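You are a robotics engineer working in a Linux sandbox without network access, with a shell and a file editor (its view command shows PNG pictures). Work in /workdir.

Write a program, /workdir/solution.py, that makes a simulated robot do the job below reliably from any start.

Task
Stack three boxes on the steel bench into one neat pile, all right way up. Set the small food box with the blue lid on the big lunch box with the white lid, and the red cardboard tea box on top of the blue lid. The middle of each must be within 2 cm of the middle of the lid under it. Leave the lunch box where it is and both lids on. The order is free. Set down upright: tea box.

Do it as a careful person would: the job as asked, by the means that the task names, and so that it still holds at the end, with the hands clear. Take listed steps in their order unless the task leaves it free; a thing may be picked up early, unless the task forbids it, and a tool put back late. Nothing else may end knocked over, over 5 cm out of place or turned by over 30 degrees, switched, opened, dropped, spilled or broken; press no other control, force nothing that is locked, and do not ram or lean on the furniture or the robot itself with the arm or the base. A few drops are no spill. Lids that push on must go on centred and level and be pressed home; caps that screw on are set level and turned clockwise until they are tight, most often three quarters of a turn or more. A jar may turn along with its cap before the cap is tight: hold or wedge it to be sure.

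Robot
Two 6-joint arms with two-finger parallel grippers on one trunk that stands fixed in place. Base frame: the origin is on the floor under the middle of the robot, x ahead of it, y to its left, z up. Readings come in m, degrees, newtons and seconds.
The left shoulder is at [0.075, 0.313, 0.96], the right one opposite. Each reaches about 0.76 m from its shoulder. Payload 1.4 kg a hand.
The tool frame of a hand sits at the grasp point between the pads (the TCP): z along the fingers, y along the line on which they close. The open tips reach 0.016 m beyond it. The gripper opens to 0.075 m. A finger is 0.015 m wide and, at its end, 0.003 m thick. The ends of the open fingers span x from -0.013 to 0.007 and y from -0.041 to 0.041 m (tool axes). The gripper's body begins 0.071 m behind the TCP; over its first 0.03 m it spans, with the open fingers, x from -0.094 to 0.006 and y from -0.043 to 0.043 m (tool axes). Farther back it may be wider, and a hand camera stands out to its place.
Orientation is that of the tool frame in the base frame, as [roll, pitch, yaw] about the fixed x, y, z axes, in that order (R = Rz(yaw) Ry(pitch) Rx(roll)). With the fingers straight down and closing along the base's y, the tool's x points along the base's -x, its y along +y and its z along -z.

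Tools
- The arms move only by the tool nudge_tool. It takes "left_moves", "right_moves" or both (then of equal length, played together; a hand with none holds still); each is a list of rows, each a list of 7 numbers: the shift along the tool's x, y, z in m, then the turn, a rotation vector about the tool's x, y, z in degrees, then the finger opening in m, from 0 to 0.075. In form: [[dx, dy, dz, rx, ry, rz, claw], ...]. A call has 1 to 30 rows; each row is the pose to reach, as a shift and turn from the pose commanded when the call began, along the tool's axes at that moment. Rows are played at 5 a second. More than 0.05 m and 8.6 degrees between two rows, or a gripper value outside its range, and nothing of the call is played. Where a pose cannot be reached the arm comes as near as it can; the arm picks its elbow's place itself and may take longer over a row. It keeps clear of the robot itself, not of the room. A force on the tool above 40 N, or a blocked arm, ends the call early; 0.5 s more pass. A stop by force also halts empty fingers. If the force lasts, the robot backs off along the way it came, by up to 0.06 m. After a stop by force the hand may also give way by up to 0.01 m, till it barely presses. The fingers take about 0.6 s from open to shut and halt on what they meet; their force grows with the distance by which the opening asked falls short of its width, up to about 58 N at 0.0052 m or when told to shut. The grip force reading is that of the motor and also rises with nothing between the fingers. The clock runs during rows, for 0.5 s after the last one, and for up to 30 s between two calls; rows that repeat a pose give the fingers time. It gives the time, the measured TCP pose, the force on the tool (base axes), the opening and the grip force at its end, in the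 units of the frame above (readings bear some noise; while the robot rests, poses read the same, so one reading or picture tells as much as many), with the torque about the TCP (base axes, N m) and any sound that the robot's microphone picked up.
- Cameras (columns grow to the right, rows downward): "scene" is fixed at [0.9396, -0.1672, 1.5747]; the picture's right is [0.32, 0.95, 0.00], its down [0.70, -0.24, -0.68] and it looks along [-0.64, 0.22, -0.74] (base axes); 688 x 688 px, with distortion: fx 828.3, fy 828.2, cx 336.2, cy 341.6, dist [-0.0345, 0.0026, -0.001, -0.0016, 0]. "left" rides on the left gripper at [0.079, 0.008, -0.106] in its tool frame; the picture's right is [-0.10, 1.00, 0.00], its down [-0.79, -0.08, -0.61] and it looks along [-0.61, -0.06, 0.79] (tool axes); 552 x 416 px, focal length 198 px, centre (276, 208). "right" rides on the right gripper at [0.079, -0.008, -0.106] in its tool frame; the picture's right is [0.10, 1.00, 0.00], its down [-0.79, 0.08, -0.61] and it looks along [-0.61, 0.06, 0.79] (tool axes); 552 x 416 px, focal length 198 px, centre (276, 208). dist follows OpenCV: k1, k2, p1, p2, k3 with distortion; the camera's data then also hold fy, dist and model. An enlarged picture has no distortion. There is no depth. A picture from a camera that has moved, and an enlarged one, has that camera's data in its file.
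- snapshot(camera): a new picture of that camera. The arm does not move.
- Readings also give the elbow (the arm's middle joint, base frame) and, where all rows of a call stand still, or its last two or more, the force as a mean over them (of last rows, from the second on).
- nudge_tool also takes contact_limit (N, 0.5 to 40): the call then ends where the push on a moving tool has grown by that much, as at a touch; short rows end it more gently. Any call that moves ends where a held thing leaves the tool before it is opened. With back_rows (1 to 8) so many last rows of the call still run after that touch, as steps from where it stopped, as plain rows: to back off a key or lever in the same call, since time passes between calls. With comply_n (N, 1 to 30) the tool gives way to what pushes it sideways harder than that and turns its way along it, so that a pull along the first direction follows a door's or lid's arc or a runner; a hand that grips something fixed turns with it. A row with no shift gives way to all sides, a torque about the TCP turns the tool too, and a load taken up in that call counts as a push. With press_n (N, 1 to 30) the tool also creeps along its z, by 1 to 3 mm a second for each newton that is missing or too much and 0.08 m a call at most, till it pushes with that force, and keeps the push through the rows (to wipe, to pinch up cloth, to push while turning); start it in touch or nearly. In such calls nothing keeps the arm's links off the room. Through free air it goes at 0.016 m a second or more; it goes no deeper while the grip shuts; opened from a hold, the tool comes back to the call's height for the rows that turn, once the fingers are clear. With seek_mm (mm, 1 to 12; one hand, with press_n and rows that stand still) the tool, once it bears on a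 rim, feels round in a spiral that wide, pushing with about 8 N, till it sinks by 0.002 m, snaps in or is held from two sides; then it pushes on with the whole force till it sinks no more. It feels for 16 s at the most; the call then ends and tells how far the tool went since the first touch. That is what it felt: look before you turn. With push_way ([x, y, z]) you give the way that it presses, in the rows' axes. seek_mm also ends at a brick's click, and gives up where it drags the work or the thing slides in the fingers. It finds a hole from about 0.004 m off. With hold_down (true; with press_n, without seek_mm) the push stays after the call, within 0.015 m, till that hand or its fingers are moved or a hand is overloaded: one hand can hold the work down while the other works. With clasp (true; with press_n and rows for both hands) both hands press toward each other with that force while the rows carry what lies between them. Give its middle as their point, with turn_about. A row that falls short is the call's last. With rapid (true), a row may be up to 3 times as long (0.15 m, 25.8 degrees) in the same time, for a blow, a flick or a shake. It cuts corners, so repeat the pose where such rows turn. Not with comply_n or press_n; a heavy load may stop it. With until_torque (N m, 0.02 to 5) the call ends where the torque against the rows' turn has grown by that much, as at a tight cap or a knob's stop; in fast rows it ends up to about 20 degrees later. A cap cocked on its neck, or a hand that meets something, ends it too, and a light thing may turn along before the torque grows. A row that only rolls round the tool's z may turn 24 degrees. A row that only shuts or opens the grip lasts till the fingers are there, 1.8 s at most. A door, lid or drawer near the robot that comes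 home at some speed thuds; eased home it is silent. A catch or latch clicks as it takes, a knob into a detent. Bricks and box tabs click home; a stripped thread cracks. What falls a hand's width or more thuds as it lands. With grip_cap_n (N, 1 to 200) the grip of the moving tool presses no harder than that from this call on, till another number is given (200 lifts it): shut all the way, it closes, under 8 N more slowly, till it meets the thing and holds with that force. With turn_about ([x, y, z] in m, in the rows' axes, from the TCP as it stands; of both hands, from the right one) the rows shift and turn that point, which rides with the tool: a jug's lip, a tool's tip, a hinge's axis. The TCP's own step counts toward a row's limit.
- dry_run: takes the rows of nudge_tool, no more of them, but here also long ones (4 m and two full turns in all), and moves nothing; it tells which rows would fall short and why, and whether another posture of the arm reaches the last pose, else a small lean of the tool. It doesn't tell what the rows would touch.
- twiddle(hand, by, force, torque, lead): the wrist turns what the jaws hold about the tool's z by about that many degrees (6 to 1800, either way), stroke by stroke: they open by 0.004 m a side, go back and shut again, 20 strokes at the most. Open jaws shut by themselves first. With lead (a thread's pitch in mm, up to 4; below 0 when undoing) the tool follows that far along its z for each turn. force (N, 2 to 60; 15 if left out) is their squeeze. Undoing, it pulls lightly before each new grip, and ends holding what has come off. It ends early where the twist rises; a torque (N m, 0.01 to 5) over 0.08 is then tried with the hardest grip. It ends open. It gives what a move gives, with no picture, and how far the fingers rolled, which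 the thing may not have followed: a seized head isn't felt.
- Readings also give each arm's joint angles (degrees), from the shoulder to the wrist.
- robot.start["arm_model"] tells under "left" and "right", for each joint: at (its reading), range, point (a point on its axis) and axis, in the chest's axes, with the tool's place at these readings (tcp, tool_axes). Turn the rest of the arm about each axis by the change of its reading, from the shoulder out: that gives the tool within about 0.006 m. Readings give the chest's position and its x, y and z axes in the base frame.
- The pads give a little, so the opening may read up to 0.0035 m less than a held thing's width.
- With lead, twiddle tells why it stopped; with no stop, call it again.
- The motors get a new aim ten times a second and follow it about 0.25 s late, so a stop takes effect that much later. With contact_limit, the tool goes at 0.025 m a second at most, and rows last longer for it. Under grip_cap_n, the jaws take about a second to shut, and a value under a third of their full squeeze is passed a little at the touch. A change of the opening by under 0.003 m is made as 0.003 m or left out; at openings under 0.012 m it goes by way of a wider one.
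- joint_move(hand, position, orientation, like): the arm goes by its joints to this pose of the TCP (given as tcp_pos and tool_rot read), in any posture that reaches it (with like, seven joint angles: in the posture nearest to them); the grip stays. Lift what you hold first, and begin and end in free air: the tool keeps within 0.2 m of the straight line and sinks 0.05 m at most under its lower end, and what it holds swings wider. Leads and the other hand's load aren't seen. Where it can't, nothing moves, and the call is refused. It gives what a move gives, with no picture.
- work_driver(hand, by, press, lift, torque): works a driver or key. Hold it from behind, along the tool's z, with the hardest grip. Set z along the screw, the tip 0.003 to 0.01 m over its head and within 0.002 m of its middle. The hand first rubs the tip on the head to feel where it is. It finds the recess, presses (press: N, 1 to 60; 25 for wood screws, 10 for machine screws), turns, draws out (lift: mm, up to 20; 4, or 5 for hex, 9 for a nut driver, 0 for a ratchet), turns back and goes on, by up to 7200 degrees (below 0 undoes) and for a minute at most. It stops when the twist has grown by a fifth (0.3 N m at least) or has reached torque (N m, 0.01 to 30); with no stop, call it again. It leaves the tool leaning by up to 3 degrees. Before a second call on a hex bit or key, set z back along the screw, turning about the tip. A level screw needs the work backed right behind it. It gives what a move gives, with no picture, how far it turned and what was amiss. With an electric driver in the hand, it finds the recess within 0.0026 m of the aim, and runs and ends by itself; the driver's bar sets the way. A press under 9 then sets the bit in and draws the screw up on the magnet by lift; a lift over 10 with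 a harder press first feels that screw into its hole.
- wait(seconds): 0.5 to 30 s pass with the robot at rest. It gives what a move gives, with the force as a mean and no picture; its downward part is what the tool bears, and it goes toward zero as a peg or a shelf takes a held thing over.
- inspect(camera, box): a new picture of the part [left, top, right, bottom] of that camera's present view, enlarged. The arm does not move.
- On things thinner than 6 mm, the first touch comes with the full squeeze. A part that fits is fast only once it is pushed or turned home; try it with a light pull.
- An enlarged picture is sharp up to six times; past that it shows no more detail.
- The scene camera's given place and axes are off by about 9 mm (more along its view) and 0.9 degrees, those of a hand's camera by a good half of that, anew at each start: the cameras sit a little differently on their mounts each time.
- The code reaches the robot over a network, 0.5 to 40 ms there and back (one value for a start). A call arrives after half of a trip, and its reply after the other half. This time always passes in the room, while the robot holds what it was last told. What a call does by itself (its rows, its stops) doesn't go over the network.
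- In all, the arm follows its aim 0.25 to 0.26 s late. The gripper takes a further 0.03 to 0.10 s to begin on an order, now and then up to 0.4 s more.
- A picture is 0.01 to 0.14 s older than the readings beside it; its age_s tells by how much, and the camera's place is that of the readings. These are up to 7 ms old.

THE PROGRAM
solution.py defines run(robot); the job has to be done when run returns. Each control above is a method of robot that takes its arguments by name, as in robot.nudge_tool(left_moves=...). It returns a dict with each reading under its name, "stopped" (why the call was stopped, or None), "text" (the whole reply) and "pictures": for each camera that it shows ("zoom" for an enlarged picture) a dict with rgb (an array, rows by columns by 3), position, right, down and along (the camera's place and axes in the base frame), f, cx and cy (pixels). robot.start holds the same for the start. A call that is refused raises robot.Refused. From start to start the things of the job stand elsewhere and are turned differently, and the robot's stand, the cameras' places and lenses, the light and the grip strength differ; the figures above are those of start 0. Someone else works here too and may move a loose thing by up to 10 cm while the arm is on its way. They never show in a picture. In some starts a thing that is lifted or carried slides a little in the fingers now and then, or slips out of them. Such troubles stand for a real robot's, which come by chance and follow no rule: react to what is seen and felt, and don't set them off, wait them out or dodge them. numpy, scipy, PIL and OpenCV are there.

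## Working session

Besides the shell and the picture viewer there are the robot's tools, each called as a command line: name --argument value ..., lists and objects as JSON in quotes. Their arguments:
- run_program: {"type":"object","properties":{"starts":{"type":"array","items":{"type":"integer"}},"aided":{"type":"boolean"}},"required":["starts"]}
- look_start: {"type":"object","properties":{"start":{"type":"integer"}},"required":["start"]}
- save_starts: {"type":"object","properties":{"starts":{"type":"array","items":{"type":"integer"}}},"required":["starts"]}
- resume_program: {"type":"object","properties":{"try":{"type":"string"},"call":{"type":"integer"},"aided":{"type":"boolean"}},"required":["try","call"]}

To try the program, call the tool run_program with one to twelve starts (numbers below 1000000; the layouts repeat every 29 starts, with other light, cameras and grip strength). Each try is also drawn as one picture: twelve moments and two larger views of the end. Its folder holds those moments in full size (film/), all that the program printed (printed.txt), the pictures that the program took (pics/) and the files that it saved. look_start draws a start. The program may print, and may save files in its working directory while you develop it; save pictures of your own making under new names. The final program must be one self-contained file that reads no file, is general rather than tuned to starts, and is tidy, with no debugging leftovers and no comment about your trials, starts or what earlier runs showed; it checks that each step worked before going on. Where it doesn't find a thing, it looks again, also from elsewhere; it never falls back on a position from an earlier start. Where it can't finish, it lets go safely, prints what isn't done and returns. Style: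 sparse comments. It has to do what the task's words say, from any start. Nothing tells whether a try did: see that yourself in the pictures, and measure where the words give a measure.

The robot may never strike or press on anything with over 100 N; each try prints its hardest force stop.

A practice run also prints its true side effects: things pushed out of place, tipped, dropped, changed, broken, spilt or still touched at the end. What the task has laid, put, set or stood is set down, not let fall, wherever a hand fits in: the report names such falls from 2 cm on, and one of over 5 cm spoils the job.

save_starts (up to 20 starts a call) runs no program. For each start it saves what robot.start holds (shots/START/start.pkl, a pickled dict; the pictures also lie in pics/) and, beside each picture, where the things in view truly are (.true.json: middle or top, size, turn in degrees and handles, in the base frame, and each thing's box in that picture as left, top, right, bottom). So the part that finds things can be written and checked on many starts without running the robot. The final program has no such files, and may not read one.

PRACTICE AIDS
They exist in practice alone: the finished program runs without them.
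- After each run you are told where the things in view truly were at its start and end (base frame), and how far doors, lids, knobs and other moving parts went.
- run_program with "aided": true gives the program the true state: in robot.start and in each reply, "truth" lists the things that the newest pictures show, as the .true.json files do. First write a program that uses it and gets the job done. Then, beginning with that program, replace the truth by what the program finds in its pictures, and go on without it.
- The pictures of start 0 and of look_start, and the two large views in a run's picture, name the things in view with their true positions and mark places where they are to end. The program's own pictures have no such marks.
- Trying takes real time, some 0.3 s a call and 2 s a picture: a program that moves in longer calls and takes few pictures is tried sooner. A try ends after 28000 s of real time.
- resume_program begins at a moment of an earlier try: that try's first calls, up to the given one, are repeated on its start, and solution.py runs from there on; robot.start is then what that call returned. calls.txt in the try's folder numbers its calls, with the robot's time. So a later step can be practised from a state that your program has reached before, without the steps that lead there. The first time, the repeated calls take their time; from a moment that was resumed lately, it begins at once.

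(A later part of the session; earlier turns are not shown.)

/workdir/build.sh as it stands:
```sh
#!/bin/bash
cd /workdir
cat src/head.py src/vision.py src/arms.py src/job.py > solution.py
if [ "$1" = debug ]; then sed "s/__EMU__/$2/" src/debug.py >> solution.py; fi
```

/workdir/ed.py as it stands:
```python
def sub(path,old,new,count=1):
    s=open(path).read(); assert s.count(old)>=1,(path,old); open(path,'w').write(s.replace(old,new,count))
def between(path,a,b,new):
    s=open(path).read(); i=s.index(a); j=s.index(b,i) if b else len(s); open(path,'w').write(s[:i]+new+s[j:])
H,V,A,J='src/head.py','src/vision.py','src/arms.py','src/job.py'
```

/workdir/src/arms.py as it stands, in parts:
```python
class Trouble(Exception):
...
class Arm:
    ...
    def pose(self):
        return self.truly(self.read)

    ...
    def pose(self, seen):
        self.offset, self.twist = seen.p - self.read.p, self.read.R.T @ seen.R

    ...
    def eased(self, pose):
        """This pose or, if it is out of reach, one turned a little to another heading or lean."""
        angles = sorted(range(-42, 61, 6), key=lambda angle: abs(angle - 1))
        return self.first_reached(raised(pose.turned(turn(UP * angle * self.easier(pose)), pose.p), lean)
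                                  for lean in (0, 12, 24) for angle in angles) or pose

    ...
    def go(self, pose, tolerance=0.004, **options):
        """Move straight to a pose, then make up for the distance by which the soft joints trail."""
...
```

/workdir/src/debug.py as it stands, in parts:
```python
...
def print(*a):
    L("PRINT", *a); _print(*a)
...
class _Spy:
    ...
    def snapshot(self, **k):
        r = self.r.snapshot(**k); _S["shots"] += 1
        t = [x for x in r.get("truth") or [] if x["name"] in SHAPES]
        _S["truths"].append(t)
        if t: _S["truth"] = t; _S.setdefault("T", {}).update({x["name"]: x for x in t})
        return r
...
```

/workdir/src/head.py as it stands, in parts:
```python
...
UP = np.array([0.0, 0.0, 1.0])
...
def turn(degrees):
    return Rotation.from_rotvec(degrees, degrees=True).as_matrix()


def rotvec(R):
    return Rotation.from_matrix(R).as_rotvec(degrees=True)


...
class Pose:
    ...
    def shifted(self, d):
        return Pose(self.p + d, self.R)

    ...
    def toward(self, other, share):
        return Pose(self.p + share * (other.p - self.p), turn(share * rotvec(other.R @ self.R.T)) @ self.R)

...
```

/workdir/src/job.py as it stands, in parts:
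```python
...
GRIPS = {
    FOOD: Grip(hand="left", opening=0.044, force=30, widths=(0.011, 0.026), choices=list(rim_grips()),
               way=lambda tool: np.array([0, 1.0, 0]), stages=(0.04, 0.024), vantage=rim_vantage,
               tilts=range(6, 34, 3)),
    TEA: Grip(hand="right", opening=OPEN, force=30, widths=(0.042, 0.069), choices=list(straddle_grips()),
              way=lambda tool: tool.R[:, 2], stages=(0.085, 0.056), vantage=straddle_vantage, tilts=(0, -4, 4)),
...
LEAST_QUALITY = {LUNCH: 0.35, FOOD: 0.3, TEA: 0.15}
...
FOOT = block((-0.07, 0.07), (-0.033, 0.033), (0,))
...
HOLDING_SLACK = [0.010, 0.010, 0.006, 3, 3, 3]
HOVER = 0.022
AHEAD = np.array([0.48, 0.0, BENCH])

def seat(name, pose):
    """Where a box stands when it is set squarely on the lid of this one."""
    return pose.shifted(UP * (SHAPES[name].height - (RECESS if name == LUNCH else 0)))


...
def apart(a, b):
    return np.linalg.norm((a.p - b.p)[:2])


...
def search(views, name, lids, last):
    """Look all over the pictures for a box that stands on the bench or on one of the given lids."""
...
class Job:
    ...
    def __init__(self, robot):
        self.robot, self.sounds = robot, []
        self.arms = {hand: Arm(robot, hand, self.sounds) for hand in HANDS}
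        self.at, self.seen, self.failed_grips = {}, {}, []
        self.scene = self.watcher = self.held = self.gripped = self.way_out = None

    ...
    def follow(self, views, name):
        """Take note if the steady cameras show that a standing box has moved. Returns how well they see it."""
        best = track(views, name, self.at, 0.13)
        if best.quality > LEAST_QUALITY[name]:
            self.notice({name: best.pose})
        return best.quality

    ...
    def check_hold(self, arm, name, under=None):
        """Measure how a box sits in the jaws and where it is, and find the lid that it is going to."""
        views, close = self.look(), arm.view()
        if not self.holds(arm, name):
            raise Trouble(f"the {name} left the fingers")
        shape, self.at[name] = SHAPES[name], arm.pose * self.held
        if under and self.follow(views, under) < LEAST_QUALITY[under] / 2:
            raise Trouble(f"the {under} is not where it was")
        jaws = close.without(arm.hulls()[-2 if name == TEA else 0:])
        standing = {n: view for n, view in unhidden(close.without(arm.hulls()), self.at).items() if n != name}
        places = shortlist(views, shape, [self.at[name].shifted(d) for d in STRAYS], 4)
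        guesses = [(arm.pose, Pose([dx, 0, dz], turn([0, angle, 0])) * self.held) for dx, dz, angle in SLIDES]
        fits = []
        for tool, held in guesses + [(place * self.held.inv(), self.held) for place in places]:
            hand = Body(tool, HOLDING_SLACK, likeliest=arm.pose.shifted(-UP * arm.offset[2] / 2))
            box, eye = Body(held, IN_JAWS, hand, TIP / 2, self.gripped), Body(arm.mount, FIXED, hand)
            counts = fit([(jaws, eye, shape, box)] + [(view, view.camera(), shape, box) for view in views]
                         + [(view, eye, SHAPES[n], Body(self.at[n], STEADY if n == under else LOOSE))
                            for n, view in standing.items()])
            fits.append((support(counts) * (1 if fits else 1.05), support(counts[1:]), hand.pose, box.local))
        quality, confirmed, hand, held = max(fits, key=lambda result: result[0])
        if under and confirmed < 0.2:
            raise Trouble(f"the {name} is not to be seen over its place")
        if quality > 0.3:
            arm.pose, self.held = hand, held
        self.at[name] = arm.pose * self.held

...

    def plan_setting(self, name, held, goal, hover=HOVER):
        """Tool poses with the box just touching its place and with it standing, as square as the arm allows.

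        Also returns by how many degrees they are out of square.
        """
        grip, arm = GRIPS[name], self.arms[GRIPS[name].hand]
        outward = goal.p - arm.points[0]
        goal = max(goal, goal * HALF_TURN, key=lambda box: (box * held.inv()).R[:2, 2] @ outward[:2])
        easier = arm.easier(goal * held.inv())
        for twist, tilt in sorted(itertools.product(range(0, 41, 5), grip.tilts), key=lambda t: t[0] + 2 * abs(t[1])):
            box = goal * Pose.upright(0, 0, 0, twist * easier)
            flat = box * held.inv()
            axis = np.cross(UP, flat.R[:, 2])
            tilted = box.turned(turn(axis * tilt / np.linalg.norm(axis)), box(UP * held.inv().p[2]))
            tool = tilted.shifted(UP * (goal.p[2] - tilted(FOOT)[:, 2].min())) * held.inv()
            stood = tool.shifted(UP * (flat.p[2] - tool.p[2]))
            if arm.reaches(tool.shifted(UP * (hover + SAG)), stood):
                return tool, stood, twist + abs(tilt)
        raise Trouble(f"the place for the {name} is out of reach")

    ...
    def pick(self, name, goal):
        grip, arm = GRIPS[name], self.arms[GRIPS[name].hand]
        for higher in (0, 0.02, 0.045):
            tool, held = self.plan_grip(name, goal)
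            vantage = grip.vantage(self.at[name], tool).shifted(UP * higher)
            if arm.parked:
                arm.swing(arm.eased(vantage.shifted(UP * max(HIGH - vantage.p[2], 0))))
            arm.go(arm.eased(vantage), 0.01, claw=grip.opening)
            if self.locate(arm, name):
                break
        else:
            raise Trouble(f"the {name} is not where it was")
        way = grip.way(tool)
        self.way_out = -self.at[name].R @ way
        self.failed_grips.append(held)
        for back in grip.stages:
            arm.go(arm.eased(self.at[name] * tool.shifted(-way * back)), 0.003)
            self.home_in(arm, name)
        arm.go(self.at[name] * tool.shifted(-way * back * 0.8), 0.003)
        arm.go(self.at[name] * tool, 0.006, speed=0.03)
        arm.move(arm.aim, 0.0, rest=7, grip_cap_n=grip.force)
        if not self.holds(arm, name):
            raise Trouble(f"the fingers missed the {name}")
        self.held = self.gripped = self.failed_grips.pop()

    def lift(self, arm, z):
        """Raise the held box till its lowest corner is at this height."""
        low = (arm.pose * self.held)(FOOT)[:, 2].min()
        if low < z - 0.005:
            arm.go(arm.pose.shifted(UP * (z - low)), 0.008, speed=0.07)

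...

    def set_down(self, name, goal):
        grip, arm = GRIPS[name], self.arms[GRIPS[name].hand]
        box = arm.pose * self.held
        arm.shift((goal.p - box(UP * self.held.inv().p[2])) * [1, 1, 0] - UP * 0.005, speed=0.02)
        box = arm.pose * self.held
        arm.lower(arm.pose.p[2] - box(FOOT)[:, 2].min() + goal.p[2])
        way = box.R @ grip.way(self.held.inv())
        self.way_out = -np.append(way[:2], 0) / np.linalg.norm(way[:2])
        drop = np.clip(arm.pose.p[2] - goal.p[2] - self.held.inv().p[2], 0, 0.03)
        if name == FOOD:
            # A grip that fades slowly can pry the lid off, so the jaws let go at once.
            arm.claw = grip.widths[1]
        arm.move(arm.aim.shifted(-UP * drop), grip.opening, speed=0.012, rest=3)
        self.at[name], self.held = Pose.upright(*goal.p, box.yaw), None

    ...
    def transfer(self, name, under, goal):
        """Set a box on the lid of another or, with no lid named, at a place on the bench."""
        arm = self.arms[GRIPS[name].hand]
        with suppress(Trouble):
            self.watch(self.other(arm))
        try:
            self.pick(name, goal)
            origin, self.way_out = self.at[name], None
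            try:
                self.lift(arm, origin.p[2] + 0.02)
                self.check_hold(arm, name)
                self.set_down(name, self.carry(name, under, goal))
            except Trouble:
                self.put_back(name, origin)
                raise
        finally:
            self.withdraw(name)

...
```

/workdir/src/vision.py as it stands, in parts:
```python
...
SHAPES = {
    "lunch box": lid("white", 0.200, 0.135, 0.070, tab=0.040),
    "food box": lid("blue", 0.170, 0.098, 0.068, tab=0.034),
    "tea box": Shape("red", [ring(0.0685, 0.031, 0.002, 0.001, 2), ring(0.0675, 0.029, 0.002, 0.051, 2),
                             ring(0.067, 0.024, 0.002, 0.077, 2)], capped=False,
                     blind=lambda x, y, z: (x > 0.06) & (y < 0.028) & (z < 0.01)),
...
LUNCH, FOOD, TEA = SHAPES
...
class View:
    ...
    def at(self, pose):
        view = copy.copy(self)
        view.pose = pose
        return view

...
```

View /workdir/v/a.jpg

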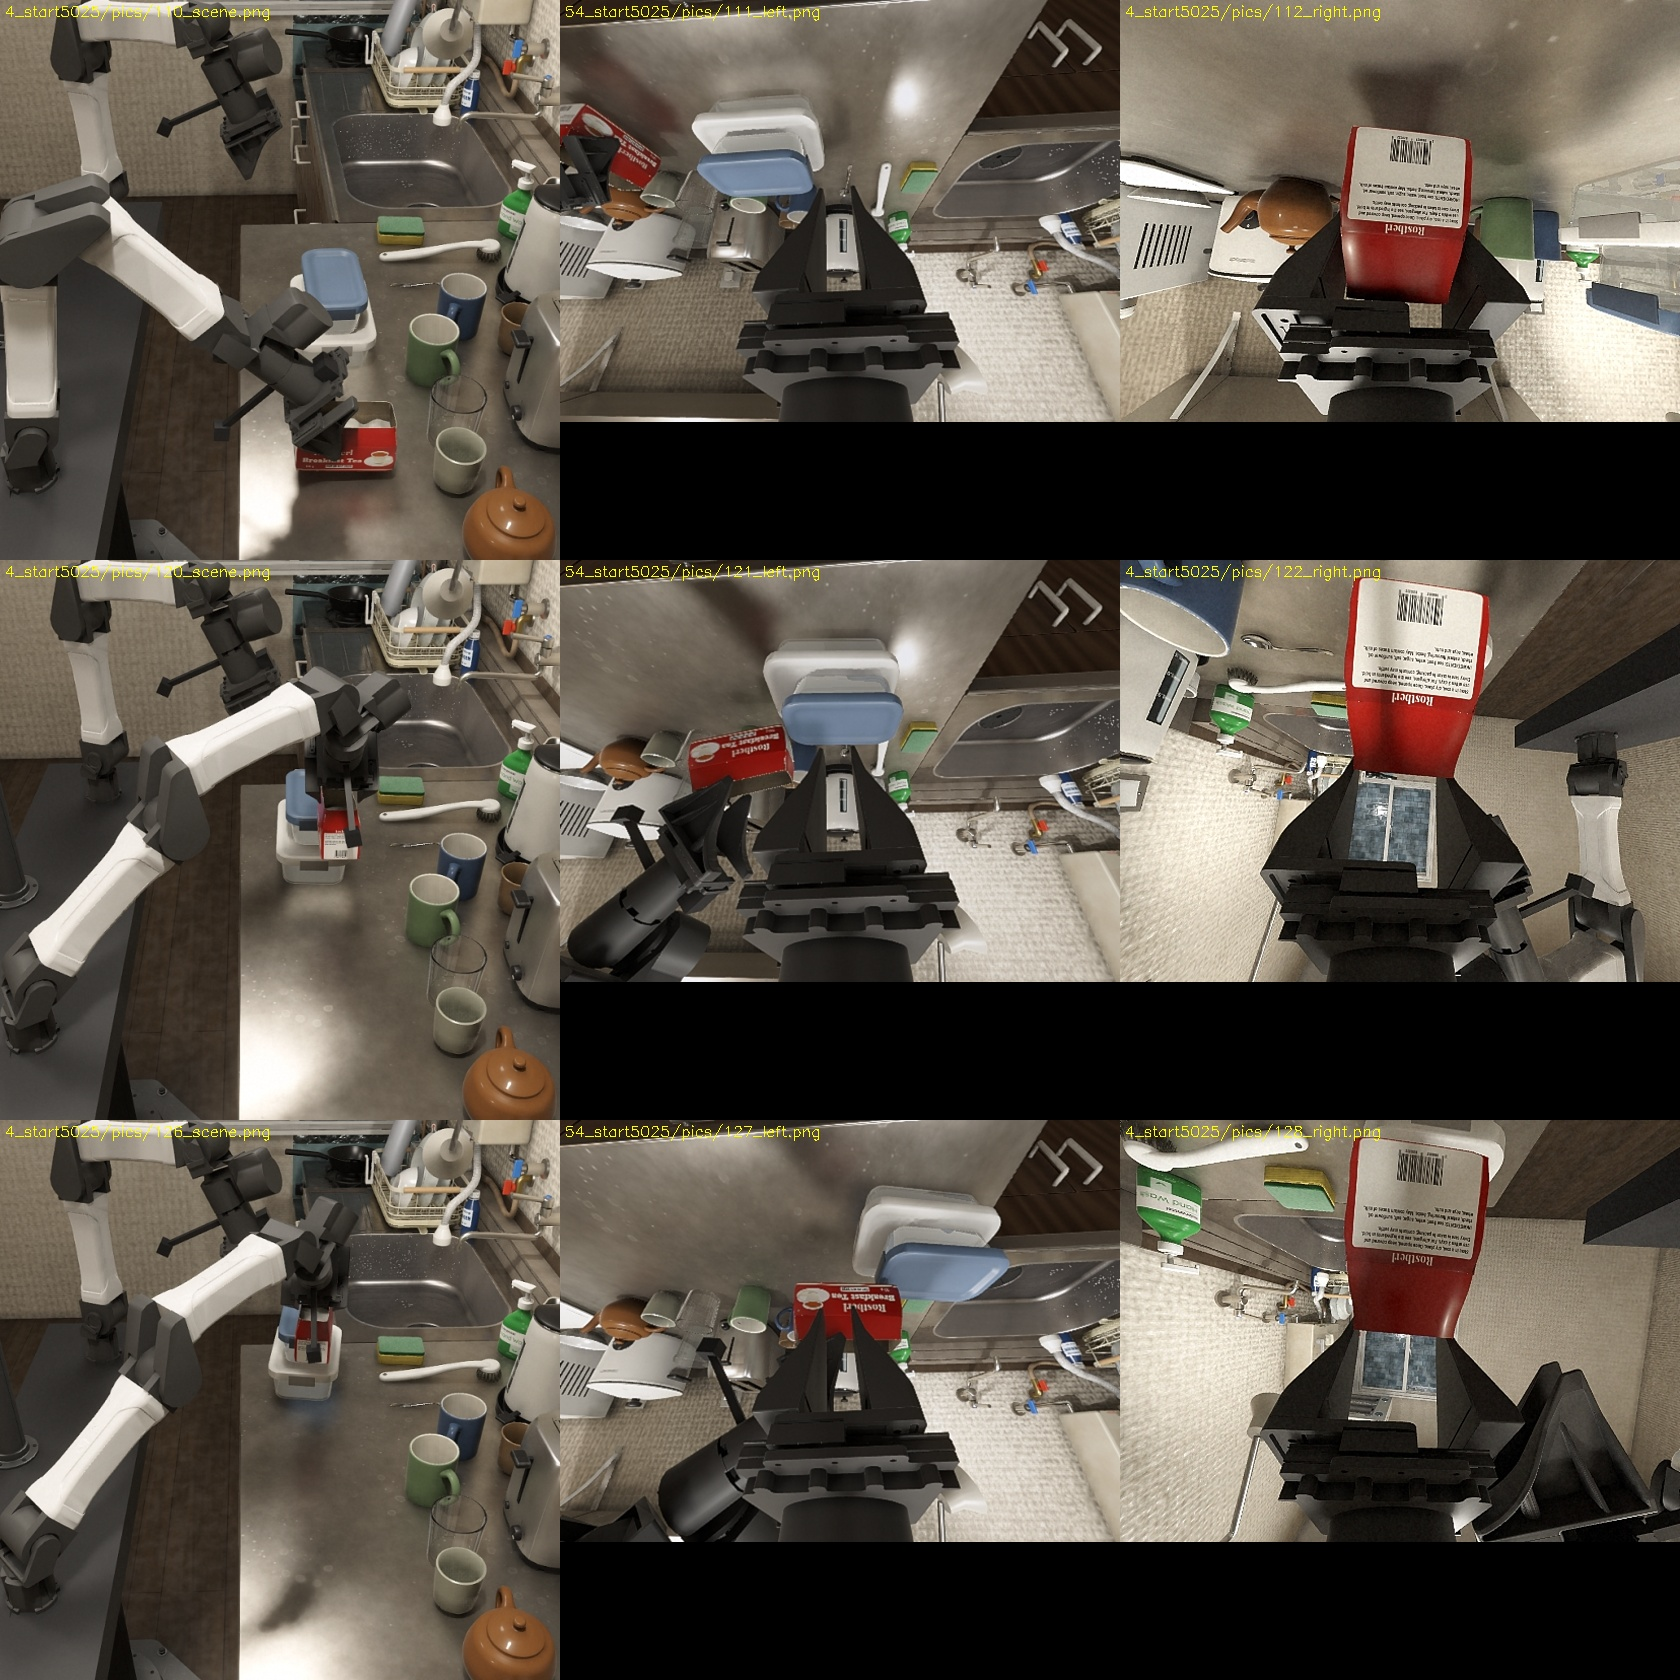

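```bash
cd /workdir && cat src/head.py > solution.py && cat >> solution.py <<'E'
def run(robot):
    s = robot.start
    print({k: s[k] for k in s if k.startswith("right") or k in ("stopped", "heard", "time_s")})
    t = robot.snapshot(camera="scene")["truth"]
    print([(x["name"], x["centre"], x["yaw"], x["tilt"], x["foot_top_z"]) for x in t if "box" in x["name"]])
E
grep -l "left the tool" runs/*/printed.txt | tr '\n' ' '; echo; for f in $(grep -al "left the tool" runs/*/log.txt); do echo "== $f"; grep -a -B4 "STOPPED.*left the tool" $f | cut -c1-150 | grep -av "true\|track"; done 2>/dev/null | head -80
```

```text
runs/017_start8/printed.txt runs/018_start12/printed.txt runs/019_start14/printed.txt runs/020_start25/printed.txt runs/020_start31/printed.txt runs/024_start46/printed.txt runs/025_start100/printed.txt runs/025_start110/printed.txt runs/026_start115/printed.txt runs/028_start100/printed.txt runs/028_start173/printed.txt runs/029_start27/printed.txt runs/031_start2/printed.txt runs/031_start27/printed.txt runs/032_start5007/printed.txt runs/033_start5023/printed.txt runs/054_start5029/printed.txt runs/054_start5034/printed.txt 
== runs/014_start1/log.txt
  70.8 picked tea box w 0.0668 q [ -4.  10.   0. 140. -18.  83.  -8.]
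  73.1   go r 2 calls [ 0.45  -0.312  0.871] miss [ 1. -0.  0.] lag [10.  1. 14.] w 0.0663 F [1.9, -0.3, -2.8]
  73.1 held tea box q [0.68 0.58] #17 w 0.0663 drot [1.5 3.5 0.2] dp [-3.  1. -1.] => [ 0.473 -0.31   0.822] y4.2 t6.7 dz -0 
  75.6 STOPPED stopped in row 6 (right hand): the held thing left the tool; the commanded pose is now the measured one
== runs/017_start8/log.txt
  89.7   go r 4 calls [ 0.424 -0.263  0.875] miss [ 1. -0.  1.] lag [-1. -0. -3.] w 0.075 F [0.2, 1.0, 2.4]
  92.7   go r 2 calls [ 0.462 -0.262  0.857] miss [-4. -0. -4.] lag [ 1. -1. -2.] w 0.075 F [-2.9, 0.7, 1.1]
  95.7 picked tea box w 0.0646 q [  8.   9.   0. 143. -29.  93.   8.]
  97.6 STOPPED stopped in row 3 (right hand): the held thing left the tool; the commanded pose is now the measured one
== runs/018_start12/log.txt
 116.1 picked tea box w 0.0643 q [ 23.  14.   0. 143. -41. 109.  16.]
 118.3   go r 2 calls [ 0.458 -0.141  0.876] miss [-1. -0. -0.] lag [ 9.  3. 17.] w 0.0643 F [0.8, 0.3, -4.4]
 118.3 held tea box q [0.7  0.37 0.56 0.89 0.76] #22 w 0.0643 drot [ 0.4  2.1 -1.1] dp [ 4.  1. -4.] => [ 0.486 -0.142  0.821] y2.0 t3.8 err [ -6.  31
 122.1 STOPPED stopped in row 8 (right hand): the held thing left the tool; the commanded pose is now the measured one
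== runs/018_start14/log.txt
  87.8 picked tea box w 0.0649 q [ 24.   6.   0. 141. -15. 106.  19.]
  90.7   go r 2 calls [ 0.432 -0.184  0.874] miss [-1. -0. -2.] lag [ 6.  2. 12.] w 0.061 F [-0.3, -0.8, -3.2]
  90.7 held tea box q [0.24 0.   0.26 0.79 0.83] #19 w 0.061 drot [ 0.7 12.6  2.3] dp [6. 1. 3.] => [ 0.441 -0.184  0.815] y-0.4 t15.7 err [  8. -14. 
  93.3 STOPPED stopped in row 8 (right hand): the held thing left the tool; the commanded pose is now the measured one
--
 118.9 picked tea box w 0.0646 q [ 24.   3.   0. 144. -16. 103.  16.]
 121.5   go r 2 calls [ 0.424 -0.187  0.875] miss [-4. -1. -3.] lag [6. 2. 8.] w 0.0646 F [0.6, 2.4, -1.7]
 121.5 held tea box q [0.7  0.   0.36 0.81 0.78] #25 w 0.0646 drot [-0.3  1.3  0.3] dp [ 5. -0. -2.] => [ 0.443 -0.189  0.825] y5.4 t2.5 err [ 10. -19
 124.3 STOPPED stopped in row 8 (right hand): the held thing left the tool; the commanded pose is now the measured one
== runs/019_start14/log.txt
  94.1 picked tea box w 0.0644 q [ 24.   8.   0. 142. -18. 106.  20.]
  96.3   go r 2 calls [ 0.435 -0.183  0.863] miss [-1. -1. -3.] lag [ 9.  3. 10.] w 0.0644 F [-2.0, -0.7, -2.9]
  96.3 held tea box q [0.6  0.   0.32 0.79 0.77] #19 w 0.0644 drot [0.2 2.4 0.6] dp [ 7. -0. -2.] => [ 0.449 -0.189  0.82 ] y-0.4 t2.8 err [  8. -18. 
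  99.8 STOPPED stopped in row 6 (right hand): the held thing left the tool; the commanded pose is now the measured one
== runs/020_start25/log.txt
  86.2 picked tea box w 0.0643 q [ 14.  18.   0. 131. -19. 101.  10.]
  88.4   go r 2 calls [ 0.498 -0.213  0.86 ] miss [0. 0. 0.] lag [11.  2. 17.] w 0.0643 F [0.2, 0.5, -5.3]
  88.4 held tea box q [0.62 0.58 0.52 0.75 0.41] #19 w 0.0643 drot [ 0.3 -2.7  0.5] dp [ 1.  0. -2.] => [ 0.521 -0.208  0.825] y0.1 t0.3 err [12. 16. 
  91.8 STOPPED stopped in row 6 (right hand): the held thing left the tool; the commanded pose is now the measured one
== runs/020_start31/log.txt
  85.0 picked tea box w 0.0638 q [  7.  -4.   0. 155. -24.  95.   5.]
  87.2   go r 2 calls [ 0.391 -0.274  0.862] miss [-2. -1. -2.] lag [ 9.  0. 11.] w 0.0638 F [-2.3, -0.5, -4.6]
  87.2 held tea box q [0.67 0.29 0.54 0.84 0.68] #19 w 0.0638 drot [-0.2  0.5  0.1] dp [ 4.  1. -8.] => [ 0.409 -0.271  0.825] y0.8 t3.0 err [ -1.  -2
  89.9 STOPPED stopped in row 5 (right hand): the held thing left the tool; the commanded pose is now the measured one
== runs/024_start46/log.txt
  96.9 picked tea box w 0.0642 q [ 18.  10.   0. 150. -36. 105.   6.]
  99.2   go r 2 calls [ 0.446 -0.225  0.861] miss [-1.  0. -0.] lag [10.  3. 15.] w 0.0642 F [0.9, -0.5, -3.9]
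  99.2 held tea box q [0.6  0.47 0.33 0.88 0.81] #18 w 0.0642 drot [ 0.8 -4.4 -0.3] dp [-3.  0. -3.] => [ 0.47  -0.223  0.828] y0.1 t1.9 err [16. -1. 
 102.4 STOPPED stopped in row 7 (right hand): the held thing left the tool; the commanded pose is now the measured one
== runs/025_start100/log.txt
  91.0 picked tea box w 0.0642 q [ 32.  -7.   0. 154. -11. 113.  23.]
  93.2   go r 2 calls [ 0.368 -0.193  0.861] miss [-1. -1. -1.] lag [ 7.  4. 10.] w 0.0642 F [-0.1, -1.1, -3.1]
  93.2 held tea box q [0.72 0.3  0.48 0.78 0.68] #16 w 0.0642 drot [ 0.9  0.1 -1.5] dp [ 5. -0. -1.] => [ 0.392 -0.198  0.819] y0.5 t2.9 err [ 26. -18
  96.4 STOPPED stopped in row 7 (right hand): the held thing left the tool; the commanded pose is now the measured one
== runs/025_start110/log.txt
  85.2 picked tea box w 0.0645 q [ 11.  -3.   0. 156. -21.  97.   8.]
  87.4   go r 2 calls [ 0.368 -0.276  0.86 ] miss [-0. -0.  0.] lag [10.  2. 12.] w 0.0645 F [1.4, 0.5, -4.6]
  87.4 held tea box q [0.64 0.02 0.61 0.84 0.79] #16 w 0.0645 drot [ 0.8 -2.8  1.3] dp [-1.  1. -4.] => [ 0.395 -0.274  0.826] y0.9 t2.2 err [ -8. -24
  91.2 STOPPED stopped in row 7 (right hand): the held thing left the tool; the commanded pose is now the measured one
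== runs/026_start115/log.txt
  92.4 picked tea box w 0.0643 q [ -1. -10.   0. 159. -18.  90.  -3.]
  94.7   go r 2 calls [ 0.366 -0.317  0.861] miss [-1.  0. -1.] lag [ 9. -0. 11.] w 0.0643 F [-1.4, -0.3, -3.0]
  94.7 held tea box q [0.52 0.64 0.49 0.84 0.84] #19 w 0.0643 drot [ 1.5 -0.3 -1.4] dp [ 2. -0. -6.] => [ 0.386 -0.318  0.824] y0.1 t2.5 err [ -2.  -7
  98.1 STOPPED stopped in row 7 (right hand): the held thing left the tool; the commanded pose is now the measured one
== runs/028_start100/log.txt
  89.2 picked tea box w 0.0642 q [ 30.  -4.   0. 148.  -2. 109.  23.]
  91.7   go r 2 calls [ 0.368 -0.194  0.865] miss [-2. -1. -4.] lag [6. 3. 5.] w 0.0642 F [-2.5, -1.4, -2.3]
  91.7 held tea box q [0.57 0.37 0.58 0.69 0.76] #16 w 0.0642 drot [ 0.2 -0.5 -0.8] dp [ 3.  0. -4.] => [ 0.389 -0.196  0.828] y0.3 t1.3 err [ 20. -17
  94.2 STOPPED stopped in row 6 (right hand): the held thing left the tool; the commanded pose is now the measured one
== runs/028_start173/log.txt
  82.3 picked tea box w 0.0643 q [ -2.  -7.   0. 151.  -6.  88.  -3.]
  84.5   go r 2 calls [ 0.371 -0.299  0.863] miss [-1.  1. -2.] lag [9. 1. 8.] w 0.0643 F [-2.1, 0.1, -3.1]
  84.5 held tea box q [0.73 0.35 0.56 0.84 0.72] #16 w 0.0643 drot [ 0.1 -1.9  1. ] dp [ 2.  1. -1.] => [ 0.397 -0.297  0.824] y0.2 t1.2 err [ 5. 12. 
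  87.0 STOPPED stopped in row 7 (right hand): the held thing left the tool; the commanded pose is now the measured one
== runs/029_start27/log.txt
 128.9 home_in food box [0.385 0.178 0.8  ] y-96.3 t0.0 None err [ 3. -3.  2.] [ 0.5 -0.3  0.5]
 131.4   go l 2 calls [0.317 0.186 0.868] miss [-0. -0.  0.] lag [3. 0. 2.] w 0.0444 F [0.3, 0.3, -3.4]
 133.0   go l 1 calls [0.335 0.184 0.868] miss [ 2. -1.  0.] lag [ 5. -0.  2.] w 0.0444 F [-2.4, 1.5, -1.9]
 135.1 STOPPED stopped in row 1 (left hand): the held thing left the tool; the commanded pose is now the measured one
--
 211.4 picked tea box w 0.0644 q [-18.   6.   0. 133.  14.  80. -18.]
 213.8   go r 2 calls [ 0.379 -0.39   0.865] miss [-2.  0. -5.] lag [ 6. -2.  3.] w 0.0644 F [-2.5, 1.4, -2.4]
 213.8 held tea box q [0.77 0.54 0.57 0.83 0.53] #38 w 0.0644 drot [-0.2 -0.   0.3] dp [-2.  0. -4.] => [ 0.408 -0.388  0.832] y-0.1 t0.8 err [ 5.  1.
 217.2 STOPPED stopped in row 9 (right hand): the held thing left the tool; the commanded pose is now the measured one
```

resume_program --try "054_start5025" --call 98 --aided true

```text
start 5025: the program ran to its end; ended at 100 s after 1 calls; force stops 0; side effects: tea box is still touched; picture: runs/055_start5025/film.png
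truly, at the start (base frame, m): food box middle [0.48, 0.27, 0.83], turned -90.0 degrees; lid middle [0.49, 0.04, 0.861], turned -90.0 degrees; tea box middle [0.481, -0.25, 0.839], turned 0.0 degrees; lid middle [0.48, 0.27, 0.859], turned -90.0 degrees; handleless tea cup middle [0.635, -0.285, 0.839], turned -90.0 degrees; lunch box middle [0.49, 0.04, 0.831], turned -90.0 degrees; tumbler middle [0.65, -0.2, 0.846], turned -90.0 degrees; teapot lid middle [0.67, -0.408, 0.903], turned 80.0 degrees; teapot middle [0.67, -0.41, 0.847], turned 80.0 degrees; mug middle [0.65, -0.075, 0.847], turned -70.0 degrees; sponge middle [0.67, 0.365, 0.816]
truly, at the end (base frame, m): food box middle [0.491, 0.039, 0.896], turned -88.0 degrees; lid middle [0.49, 0.04, 0.861], turned -90.0 degrees; tea box middle [0.481, -0.25, 0.865], turned 0.0 degrees; lid middle [0.491, 0.039, 0.925], turned -88.0 degrees; handleless tea cup middle [0.635, -0.285, 0.839], turned -90.0 degrees; tumbler middle [0.65, -0.2, 0.846], turned -90.0 degrees; mug middle [0.65, -0.075, 0.847], turned -70.0 degrees; teapot lid middle [0.67, -0.408, 0.903], turned 80.0 degrees; teapot middle [0.67, -0.41, 0.847], turned 80.0 degrees; lunch box middle [0.49, 0.04, 0.831], turned -90.0 degrees; toaster browning dial middle [0.747, -0.19, 0.838], turned to 100.0 degrees (shut 0.0, open 250.0); toaster cancel button middle [0.75, -0.13, 0.838], slid to -0.0 (shut 0.0, open 0.002); top bench unit drawer middle [0.647, 0.028, 0.688], slid to 0.0 (shut 0.0, open 0.605); measuring jug middle [0.85, -0.335, 0.862], turned 10.0 degrees; mug middle [0.71, 0.04, 0.847], turned -120.0 degrees; toaster lever middle [0.856, -0.16, 0.926], slid to -0.0 (shut 0.0, open 0.076)
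truly, parts that move: toaster browning dial turns from 0 (shut) to 250 (open) degrees: 100 at the start, 100 to 100 on the way, 100 at the end; toaster cancel button slides from 0 (shut) to 2 (open) mm: -0 at the start, -0 to -0 on the way, -0 at the end; top bench unit drawer slides from 0 (shut) to 605 (open) mm: 0 at the start, 0 to 0 on the way, 0 at the end; kettle switch turns from 0 (shut) to 14 (open) degrees: 0 at the start, 0 to 0 on the way, 0 at the end; toaster lever slides from 0 (shut) to 76 (open) mm: -0 at the start, -0 to -0 on the way, -0 at the end
{'stopped': None, 'time_s': 99.9, 'right_tcp_pos': [0.4593, -0.2497, 0.8694], 'right_tool_rot': [178.6, 45.7, 177.0], 'right_wrist_force': [-0.9, 0.7, -3.3], 'right_ft_torque': [0.0, -0.04, -0.02], 'right_width': 0.0635, 'right_finger_force': 26.7, 'right_joint angles': [9.3, 8.9, 0.0, 131.8, -6.0, 97.4, 8.6], 'right_elbow': [0.1199, -0.29, 1.2209], "right joints allow a turn about the tool's z of": [110.0, -130.0]}
[('food box', [0.491, 0.039, 0.896], -88.0, 0, [0.866, 0.927]), ('tea box', [0.481, -0.25, 0.865], 0.0, 3, [0.822, 0.907]), ('lunch box', [0.49, 0.04, 0.831], -90.0, 0, [0.8, 0.863])]
```

resume_program --try "054_start5025" --call 102 --aided true

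```text
start 5025: the program ran to its end; ended at 104 s after 1 calls; force stops 0; side effects: tea box is still touched; picture: runs/056_start5025/film.png
truly, at the start (base frame, m): food box middle [0.48, 0.27, 0.83], turned -90.0 degrees; lid middle [0.49, 0.04, 0.861], turned -90.0 degrees; tea box middle [0.481, -0.25, 0.839], turned 0.0 degrees; lid middle [0.48, 0.27, 0.859], turned -90.0 degrees; handleless tea cup middle [0.635, -0.285, 0.839], turned -90.0 degrees; lunch box middle [0.49, 0.04, 0.831], turned -90.0 degrees; tumbler middle [0.65, -0.2, 0.846], turned -90.0 degrees; teapot lid middle [0.67, -0.408, 0.903], turned 80.0 degrees; teapot middle [0.67, -0.41, 0.847], turned 80.0 degrees; mug middle [0.65, -0.075, 0.847], turned -70.0 degrees; sponge middle [0.67, 0.365, 0.816]
truly, at the end (base frame, m): food box middle [0.491, 0.039, 0.896], turned -88.0 degrees; lid middle [0.49, 0.04, 0.861], turned -90.0 degrees; tea box middle [0.465, -0.251, 0.963], turned 0.0 degrees; lid middle [0.491, 0.039, 0.925], turned -88.0 degrees; handleless tea cup middle [0.635, -0.285, 0.839], turned -90.0 degrees; tumbler middle [0.65, -0.2, 0.846], turned -90.0 degrees; teapot lid middle [0.67, -0.408, 0.903], turned 80.0 degrees; lunch box middle [0.49, 0.04, 0.831], turned -90.0 degrees; mug middle [0.65, -0.075, 0.847], turned -70.0 degrees; teapot middle [0.67, -0.41, 0.847], turned 80.0 degrees; toaster browning dial middle [0.747, -0.19, 0.838], turned to 100.0 degrees (shut 0.0, open 250.0); toaster cancel button middle [0.75, -0.13, 0.838], slid to -0.0 (shut 0.0, open 0.002); toaster lever middle [0.856, -0.16, 0.926], slid to -0.0 (shut 0.0, open 0.076); measuring jug middle [0.85, -0.335, 0.862], turned 10.0 degrees; mug middle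 [0.71, 0.04, 0.847], turned -120.0 degrees; teaspoon middle [0.69, 0.18, 0.807], turned -10.0 degrees
truly, parts that move: toaster browning dial turns from 0 (shut) to 250 (open) degrees: 100 at the start, 100 to 100 on the way, 100 at the end; toaster cancel button slides from 0 (shut) to 2 (open) mm: -0 at the start, -0 to -0 on the way, -0 at the end; top bench unit drawer slides from 0 (shut) to 605 (open) mm: 0 at the start, 0 to 0 on the way, 0 at the end; toaster lever slides from 0 (shut) to 76 (open) mm: -0 at the start, -0 to -0 on the way, -0 at the end
{'stopped': None, 'time_s': 104.0, 'right_tcp_pos': [0.4579, -0.2488, 1.0183], 'right_tool_rot': [179.2, 43.6, 177.7], 'right_wrist_force': [-0.8, -0.1, -3.1], 'right_ft_torque': [0.04, -0.05, 0.03], 'right_width': 0.0577, 'right_finger_force': 27.6, 'right_joint angles': [9.4, -0.7, 0.0, 104.7, 33.0, 97.2, 8.5], 'right_elbow': [0.0759, -0.297, 1.2239], "right joints allow a turn about the tool's z of": [110.0, -130.0]}
[('food box', [0.491, 0.039, 0.896], -88.0, 0, [0.866, 0.927]), ('tea box', [0.465, -0.251, 0.963], 0.0, 15, [0.907, 1.019]), ('lunch box', [0.49, 0.04, 0.831], -90.0, 0, [0.8, 0.863])]
```

resume_program --try "054_start5025" --call 103 --aided true

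```text
start 5025: the program ran to its end; ended at 108 s after 1 calls; force stops 0; side effects: tea box was dropped, not set down; picture: runs/057_start5025/film.png
truly, at the start (base frame, m): food box middle [0.48, 0.27, 0.83], turned -90.0 degrees; lid middle [0.49, 0.04, 0.861], turned -90.0 degrees; tea box middle [0.481, -0.25, 0.839], turned 0.0 degrees; lid middle [0.48, 0.27, 0.859], turned -90.0 degrees; handleless tea cup middle [0.635, -0.285, 0.839], turned -90.0 degrees; lunch box middle [0.49, 0.04, 0.831], turned -90.0 degrees; tumbler middle [0.65, -0.2, 0.846], turned -90.0 degrees; teapot lid middle [0.67, -0.408, 0.903], turned 80.0 degrees; teapot middle [0.67, -0.41, 0.847], turned 80.0 degrees; mug middle [0.65, -0.075, 0.847], turned -70.0 degrees; sponge middle [0.67, 0.365, 0.816]
truly, at the end (base frame, m): food box middle [0.491, 0.039, 0.896], turned -88.0 degrees; lid middle [0.49, 0.04, 0.861], turned -90.0 degrees; tea box middle [0.454, -0.25, 0.839], turned 0.0 degrees; lid middle [0.491, 0.039, 0.925], turned -88.0 degrees; lunch box middle [0.49, 0.04, 0.831], turned -90.0 degrees; mug middle [0.65, -0.075, 0.847], turned -70.0 degrees; mug middle [0.71, 0.04, 0.847], turned -120.0 degrees; tumbler middle [0.65, -0.2, 0.846], turned -90.0 degrees; toaster cancel button middle [0.75, -0.13, 0.838], slid to -0.0 (shut 0.0, open 0.002); teaspoon middle [0.69, 0.18, 0.807], turned -10.0 degrees; handleless tea cup middle [0.805, -0.005, 0.839], turned -90.0 degrees; top bench unit drawer middle [0.647, 0.028, 0.688], slid to 0.0 (shut 0.0, open 0.605); toaster browning dial middle [0.747, -0.19, 0.838], turned to 100.0 degrees (shut 0.0, open 250.0); kettle switch middle [0.813, 0.093, 0.838], turned to 0.0 degrees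 (shut 0.0, open 14.0); handleless tea cup middle [0.635, -0.285, 0.839], turned -90.0 degrees; toaster lever middle [0.856, -0.16, 0.926], slid to -0.0 (shut 0.0, open 0.076)
truly, parts that move: toaster browning dial turns from 0 (shut) to 250 (open) degrees: 100 at the start, 100 to 100 on the way, 100 at the end; toaster cancel button slides from 0 (shut) to 2 (open) mm: -0 at the start, -0 to -0 on the way, -0 at the end; top bench unit drawer slides from 0 (shut) to 605 (open) mm: 0 at the start, 0 to 0 on the way, 0 at the end; toaster lever slides from 0 (shut) to 76 (open) mm: -0 at the start, -0 to -0 on the way, -0 at the end; kettle switch turns from 0 (shut) to 14 (open) degrees: 0 at the start, 0 to 0 on the way, 0 at the end
{'stopped': None, 'time_s': 108.4, 'right_tcp_pos': [0.4955, 0.0115, 1.0236], 'right_tool_rot': [-179.4, 46.7, -94.0], 'right_wrist_force': [-7.5, -2.8, -2.4], 'right_ft_torque': [-0.01, -0.05, -0.04], 'right_width': 0.0003, 'right_finger_force': 0.0, 'right_joint angles': [27.4, 45.7, 0.0, 37.2, 67.6, 52.0, -48.0], 'right_elbow': [0.2459, -0.204, 1.1439], "right joints allow a turn about the tool's z of": [20.0, -70.0]}
[('food box', [0.491, 0.039, 0.896], -88.0, 0, [0.866, 0.927]), ('tea box', [0.454, -0.25, 0.839], 0.0, 0, [0.8, 0.878]), ('lunch box', [0.49, 0.04, 0.831], -90.0, 0, [0.8, 0.863])]
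```

```bash
cd /workdir && cat > t43.py <<'E'
import glob, re, numpy as np
rows = {"food": [], "tea": []}
for f in sorted(glob.glob("runs/0[2-5]*/log.txt")):
    if int(f[5:8]) < 24: continue
    w0 = None
    for line in open(f, errors="ignore"):
        m = re.search(r"picked (\w+) box w ([\d.]+)", line)
        if m: w0, k = float(m[2]), 0
        m = re.search(r"held (\w+) box q (.*?) w ([\d.]+) drot \[(.*?)\] dp \[(.*?)\]", line)
        if m and w0:
            rows[m[1]].append((f[5:-8], k, (float(m[3]) - w0) * 1000, np.array(m[4].split(), float), np.array(m[5].split(), float))); k += 1
for n, r in rows.items():
    dw = np.array([x[2] for x in r]); rot = np.array([np.linalg.norm(x[3]) for x in r]); dp = np.array([np.linalg.norm(x[4]) for x in r])
    print(n, len(r), "dw", np.percentile(dw, [0, 1, 5, 50, 95, 99, 100]).round(1), "rot", np.percentile(rot, [50, 90, 99, 100]).round(1), "dp", np.percentile(dp, [50, 90, 99, 100]).round(1))
    for x in r:
        if abs(x[2]) > (1.0 if n == "tea" else 2.5) or np.linalg.norm(x[3]) > (10 if n == "tea" else 18) or np.linalg.norm(x[4]) > 15: print("  ", x[0], x[1], round(x[2], 1), x[3], x[4])
E
python t43.py
```

```text
food 168 dw [-2.3 -2.3 -1.8 -0.8 -0.3 -0.2 -0.2] rot [ 5.1  9.4 15.9 18.9] dp [ 5.   9.9 19.7 23.8]
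   024_start41 1 -0.2 [ 1.6 -2.3 -2.6] [ -5.  -0. -18.]
   024_start41 2 -0.2 [-0.2 -2.3 -0.4] [ -6.  -1. -21.]
   024_start41 3 -0.2 [ 0.5 -4.8 -0.3] [ -6.  -1. -23.]
   029_start13 0 -2.3 [ 7.4 16.5  1.7] [-3. -0.  3.]
   029_start13 1 -2.3 [ 7.3 17.3  1.8] [-3. -0.  9.]
tea 197 dw [-5.4 -4.9 -0.8  0.   0.   0.   0. ] rot [2.1 4.5 5.9 6.4] dp [ 4.2  9.5 34.7 36.1]
   024_start302 0 -1.2 [-0.5 -3.5 -0.7] [17.  1.  2.]
   024_start302 1 -1.2 [ 0.2 -5.2  1.3] [18. -1.  0.]
   024_start302 2 -1.2 [-0.7 -4.9  0.7] [18.  0.  1.]
   029_start27 0 -0.4 [ 2.3 -0.2 -1.3] [15. -0. 10.]
   029_start27 1 -0.4 [-0.9 -0.9  0.2] [14. -1. 11.]
   029_start27 2 -0.4 [ 0.2 -0.8  0.1] [13. -0. 12.]
   029_start8 0 -0.8 [-0.2 -2.9  1. ] [18.  1. 11.]
   029_start8 1 -5.4 [ 0.7 -0.7  0.6] [30.  1. 20.]
   031_start2 0 -0.3 [ 0.4 -3.1 -0.2] [11.  0. 12.]
   031_start2 1 -4.9 [ 0.1  4.2 -0.8] [13.  1. 14.]
   031_start2 2 -4.9 [ 0.5 -1.  -0.8] [23.  0. 26.]
   031_start2 3 -4.9 [ 0.9 -1.1 -0.9] [24. -0. 26.]
```

```bash
cd /workdir && python - <<'E'
from ed import *
sub(J, "HOVER = 0.022\n", "HOVER, LEG = 0.022, 0.08\n")
sub(J, "self.scene = self.watcher = self.held = self.gripped = self.way_out = None", "self.scene = self.watcher = self.held = self.gripped = self.grip_width = self.way_out = None")
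sub(J, "        self.held = self.gripped = self.failed_grips.pop()\n", "        self.held = self.gripped = self.failed_grips.pop()\n        self.grip_width = arm.width\n")
sub(J, '''        if under and self.follow(views, under) < LEAST_QUALITY[under] / 2:
''', '''        arrived = under and apart(self.at[name], self.at[under]) < 0.04
        if under and self.follow(views, under) < LEAST_QUALITY[under] / 2 and arrived:
''')
sub(J, '''        fits = []
        for tool, held in guesses +''', '''        if self.slid(arm):
            guesses += [(arm.pose, Pose(-arm.pose.R[2] * sunk, turn([0, angle, 0])) * self.gripped)
                        for sunk in (0.025, 0.04, 0.055) for angle in (-15, 0, 15)]
        fits = []
        for tool, held in guesses +''')
sub(J, "        if under and confirmed < 0.2:\n", "        if arrived and confirmed < 0.2:\n")
sub(J, '''    def plan_setting(''', '''    def slid(self, arm):
        """Whether the jaws have closed further, as they do when a box slides toward its edge."""
        return self.grip_width - arm.width > 0.0035

    def plan_setting(''')
between(J, "    def lift(self, arm, z):", "    def set_down(", '''    def lift(self, arm, name, z):
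        """Raise the held box till its lowest corner is at this height, and see how it hangs."""
        low = (arm.pose * self.held)(FOOT)[:, 2].min()
        if low < z - 0.012:
            arm.go(arm.pose.shifted(UP * (z - low)), 0.008, speed=0.07)
            self.check_hold(arm, name)

    def carry(self, name, under, goal):
        """Bring the held box over its place in short legs, checking on both after each. Returns the place."""
        arm = self.arms[GRIPS[name].hand]
        clear = max(pose.p[2] + SHAPES[n].height for n, pose in self.at.items() if n not in (name, TEA)) + 0.04
        for _ in range(12):
            far = apart(self.at[name], goal) > 0.04
            hover = max(clear - goal.p[2], HOVER) if far else HOVER
            self.lift(arm, name, goal.p[2] + hover)
            if under and far and self.slid(arm):
                raise Trouble(f"the {name} has slid in the fingers")
            tool = self.plan_setting(name, self.held, goal, hover)[0].shifted(UP * hover)
            if apart(tool, arm.pose) < 0.005 and np.linalg.norm(rotvec(tool.R @ arm.pose.R.T)) < 6:
                return goal
            legs = 1 + apart(tool, arm.pose) // LEG
            stop = arm.pose.toward(tool, 1 / legs)
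            arm.go(arm.eased(stop.shifted(UP * max(tool.p[2] - stop.p[2], 0))), 0.004 if legs == 1 else 0.01)
            self.check_hold(arm, name, under)
            goal = seat(under, self.at[under]) if under else goal
        if apart(self.at[name], goal) > 0.02:
            raise Trouble(f"the {name} does not get to its place")
        return goal

''')
sub(J, '''                self.lift(arm, origin.p[2] + 0.02)
                self.check_hold(arm, name)
''', '''                self.lift(arm, name, origin.p[2] + 0.02)
''')
E
./build.sh debug; awk 'length>120' src/job.py; python -c "import solution"; cat sm; cat lg
```

```text
#!/bin/bash
# sm run : short summary of a run
for d in runs/$1_start*; do echo "== $d"; grep "PRINT\|STOPPED\|FAILED" $d/log.txt | cut -c1-150; echo "   short: $(grep -c 'out of reach' $d/log.txt)  $(grep survey $d/log.txt | tail -1 | sed 's/.*offsets/offsets/; s/  */ /g; s/tilt 0\/0//g')"; done
#!/bin/bash
# lg run_dir from to [all]
f=runs/$1/log.txt
if [ "$4" = all ]; then p='XXXX'; else p=' shift \|  go \|   track\|   search\| lower to\|  scan'; fi
grep -v "$p" $f | awk -v a=${2:-0} -v b=${3:-9999} '$1>=a && $1<=b' | sed 's/ t0\.0//g; s/  */ /g; s/ t0 / /g; s/\[ /[/g; s/ box//g' | cut -c1-${W:-170}
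```

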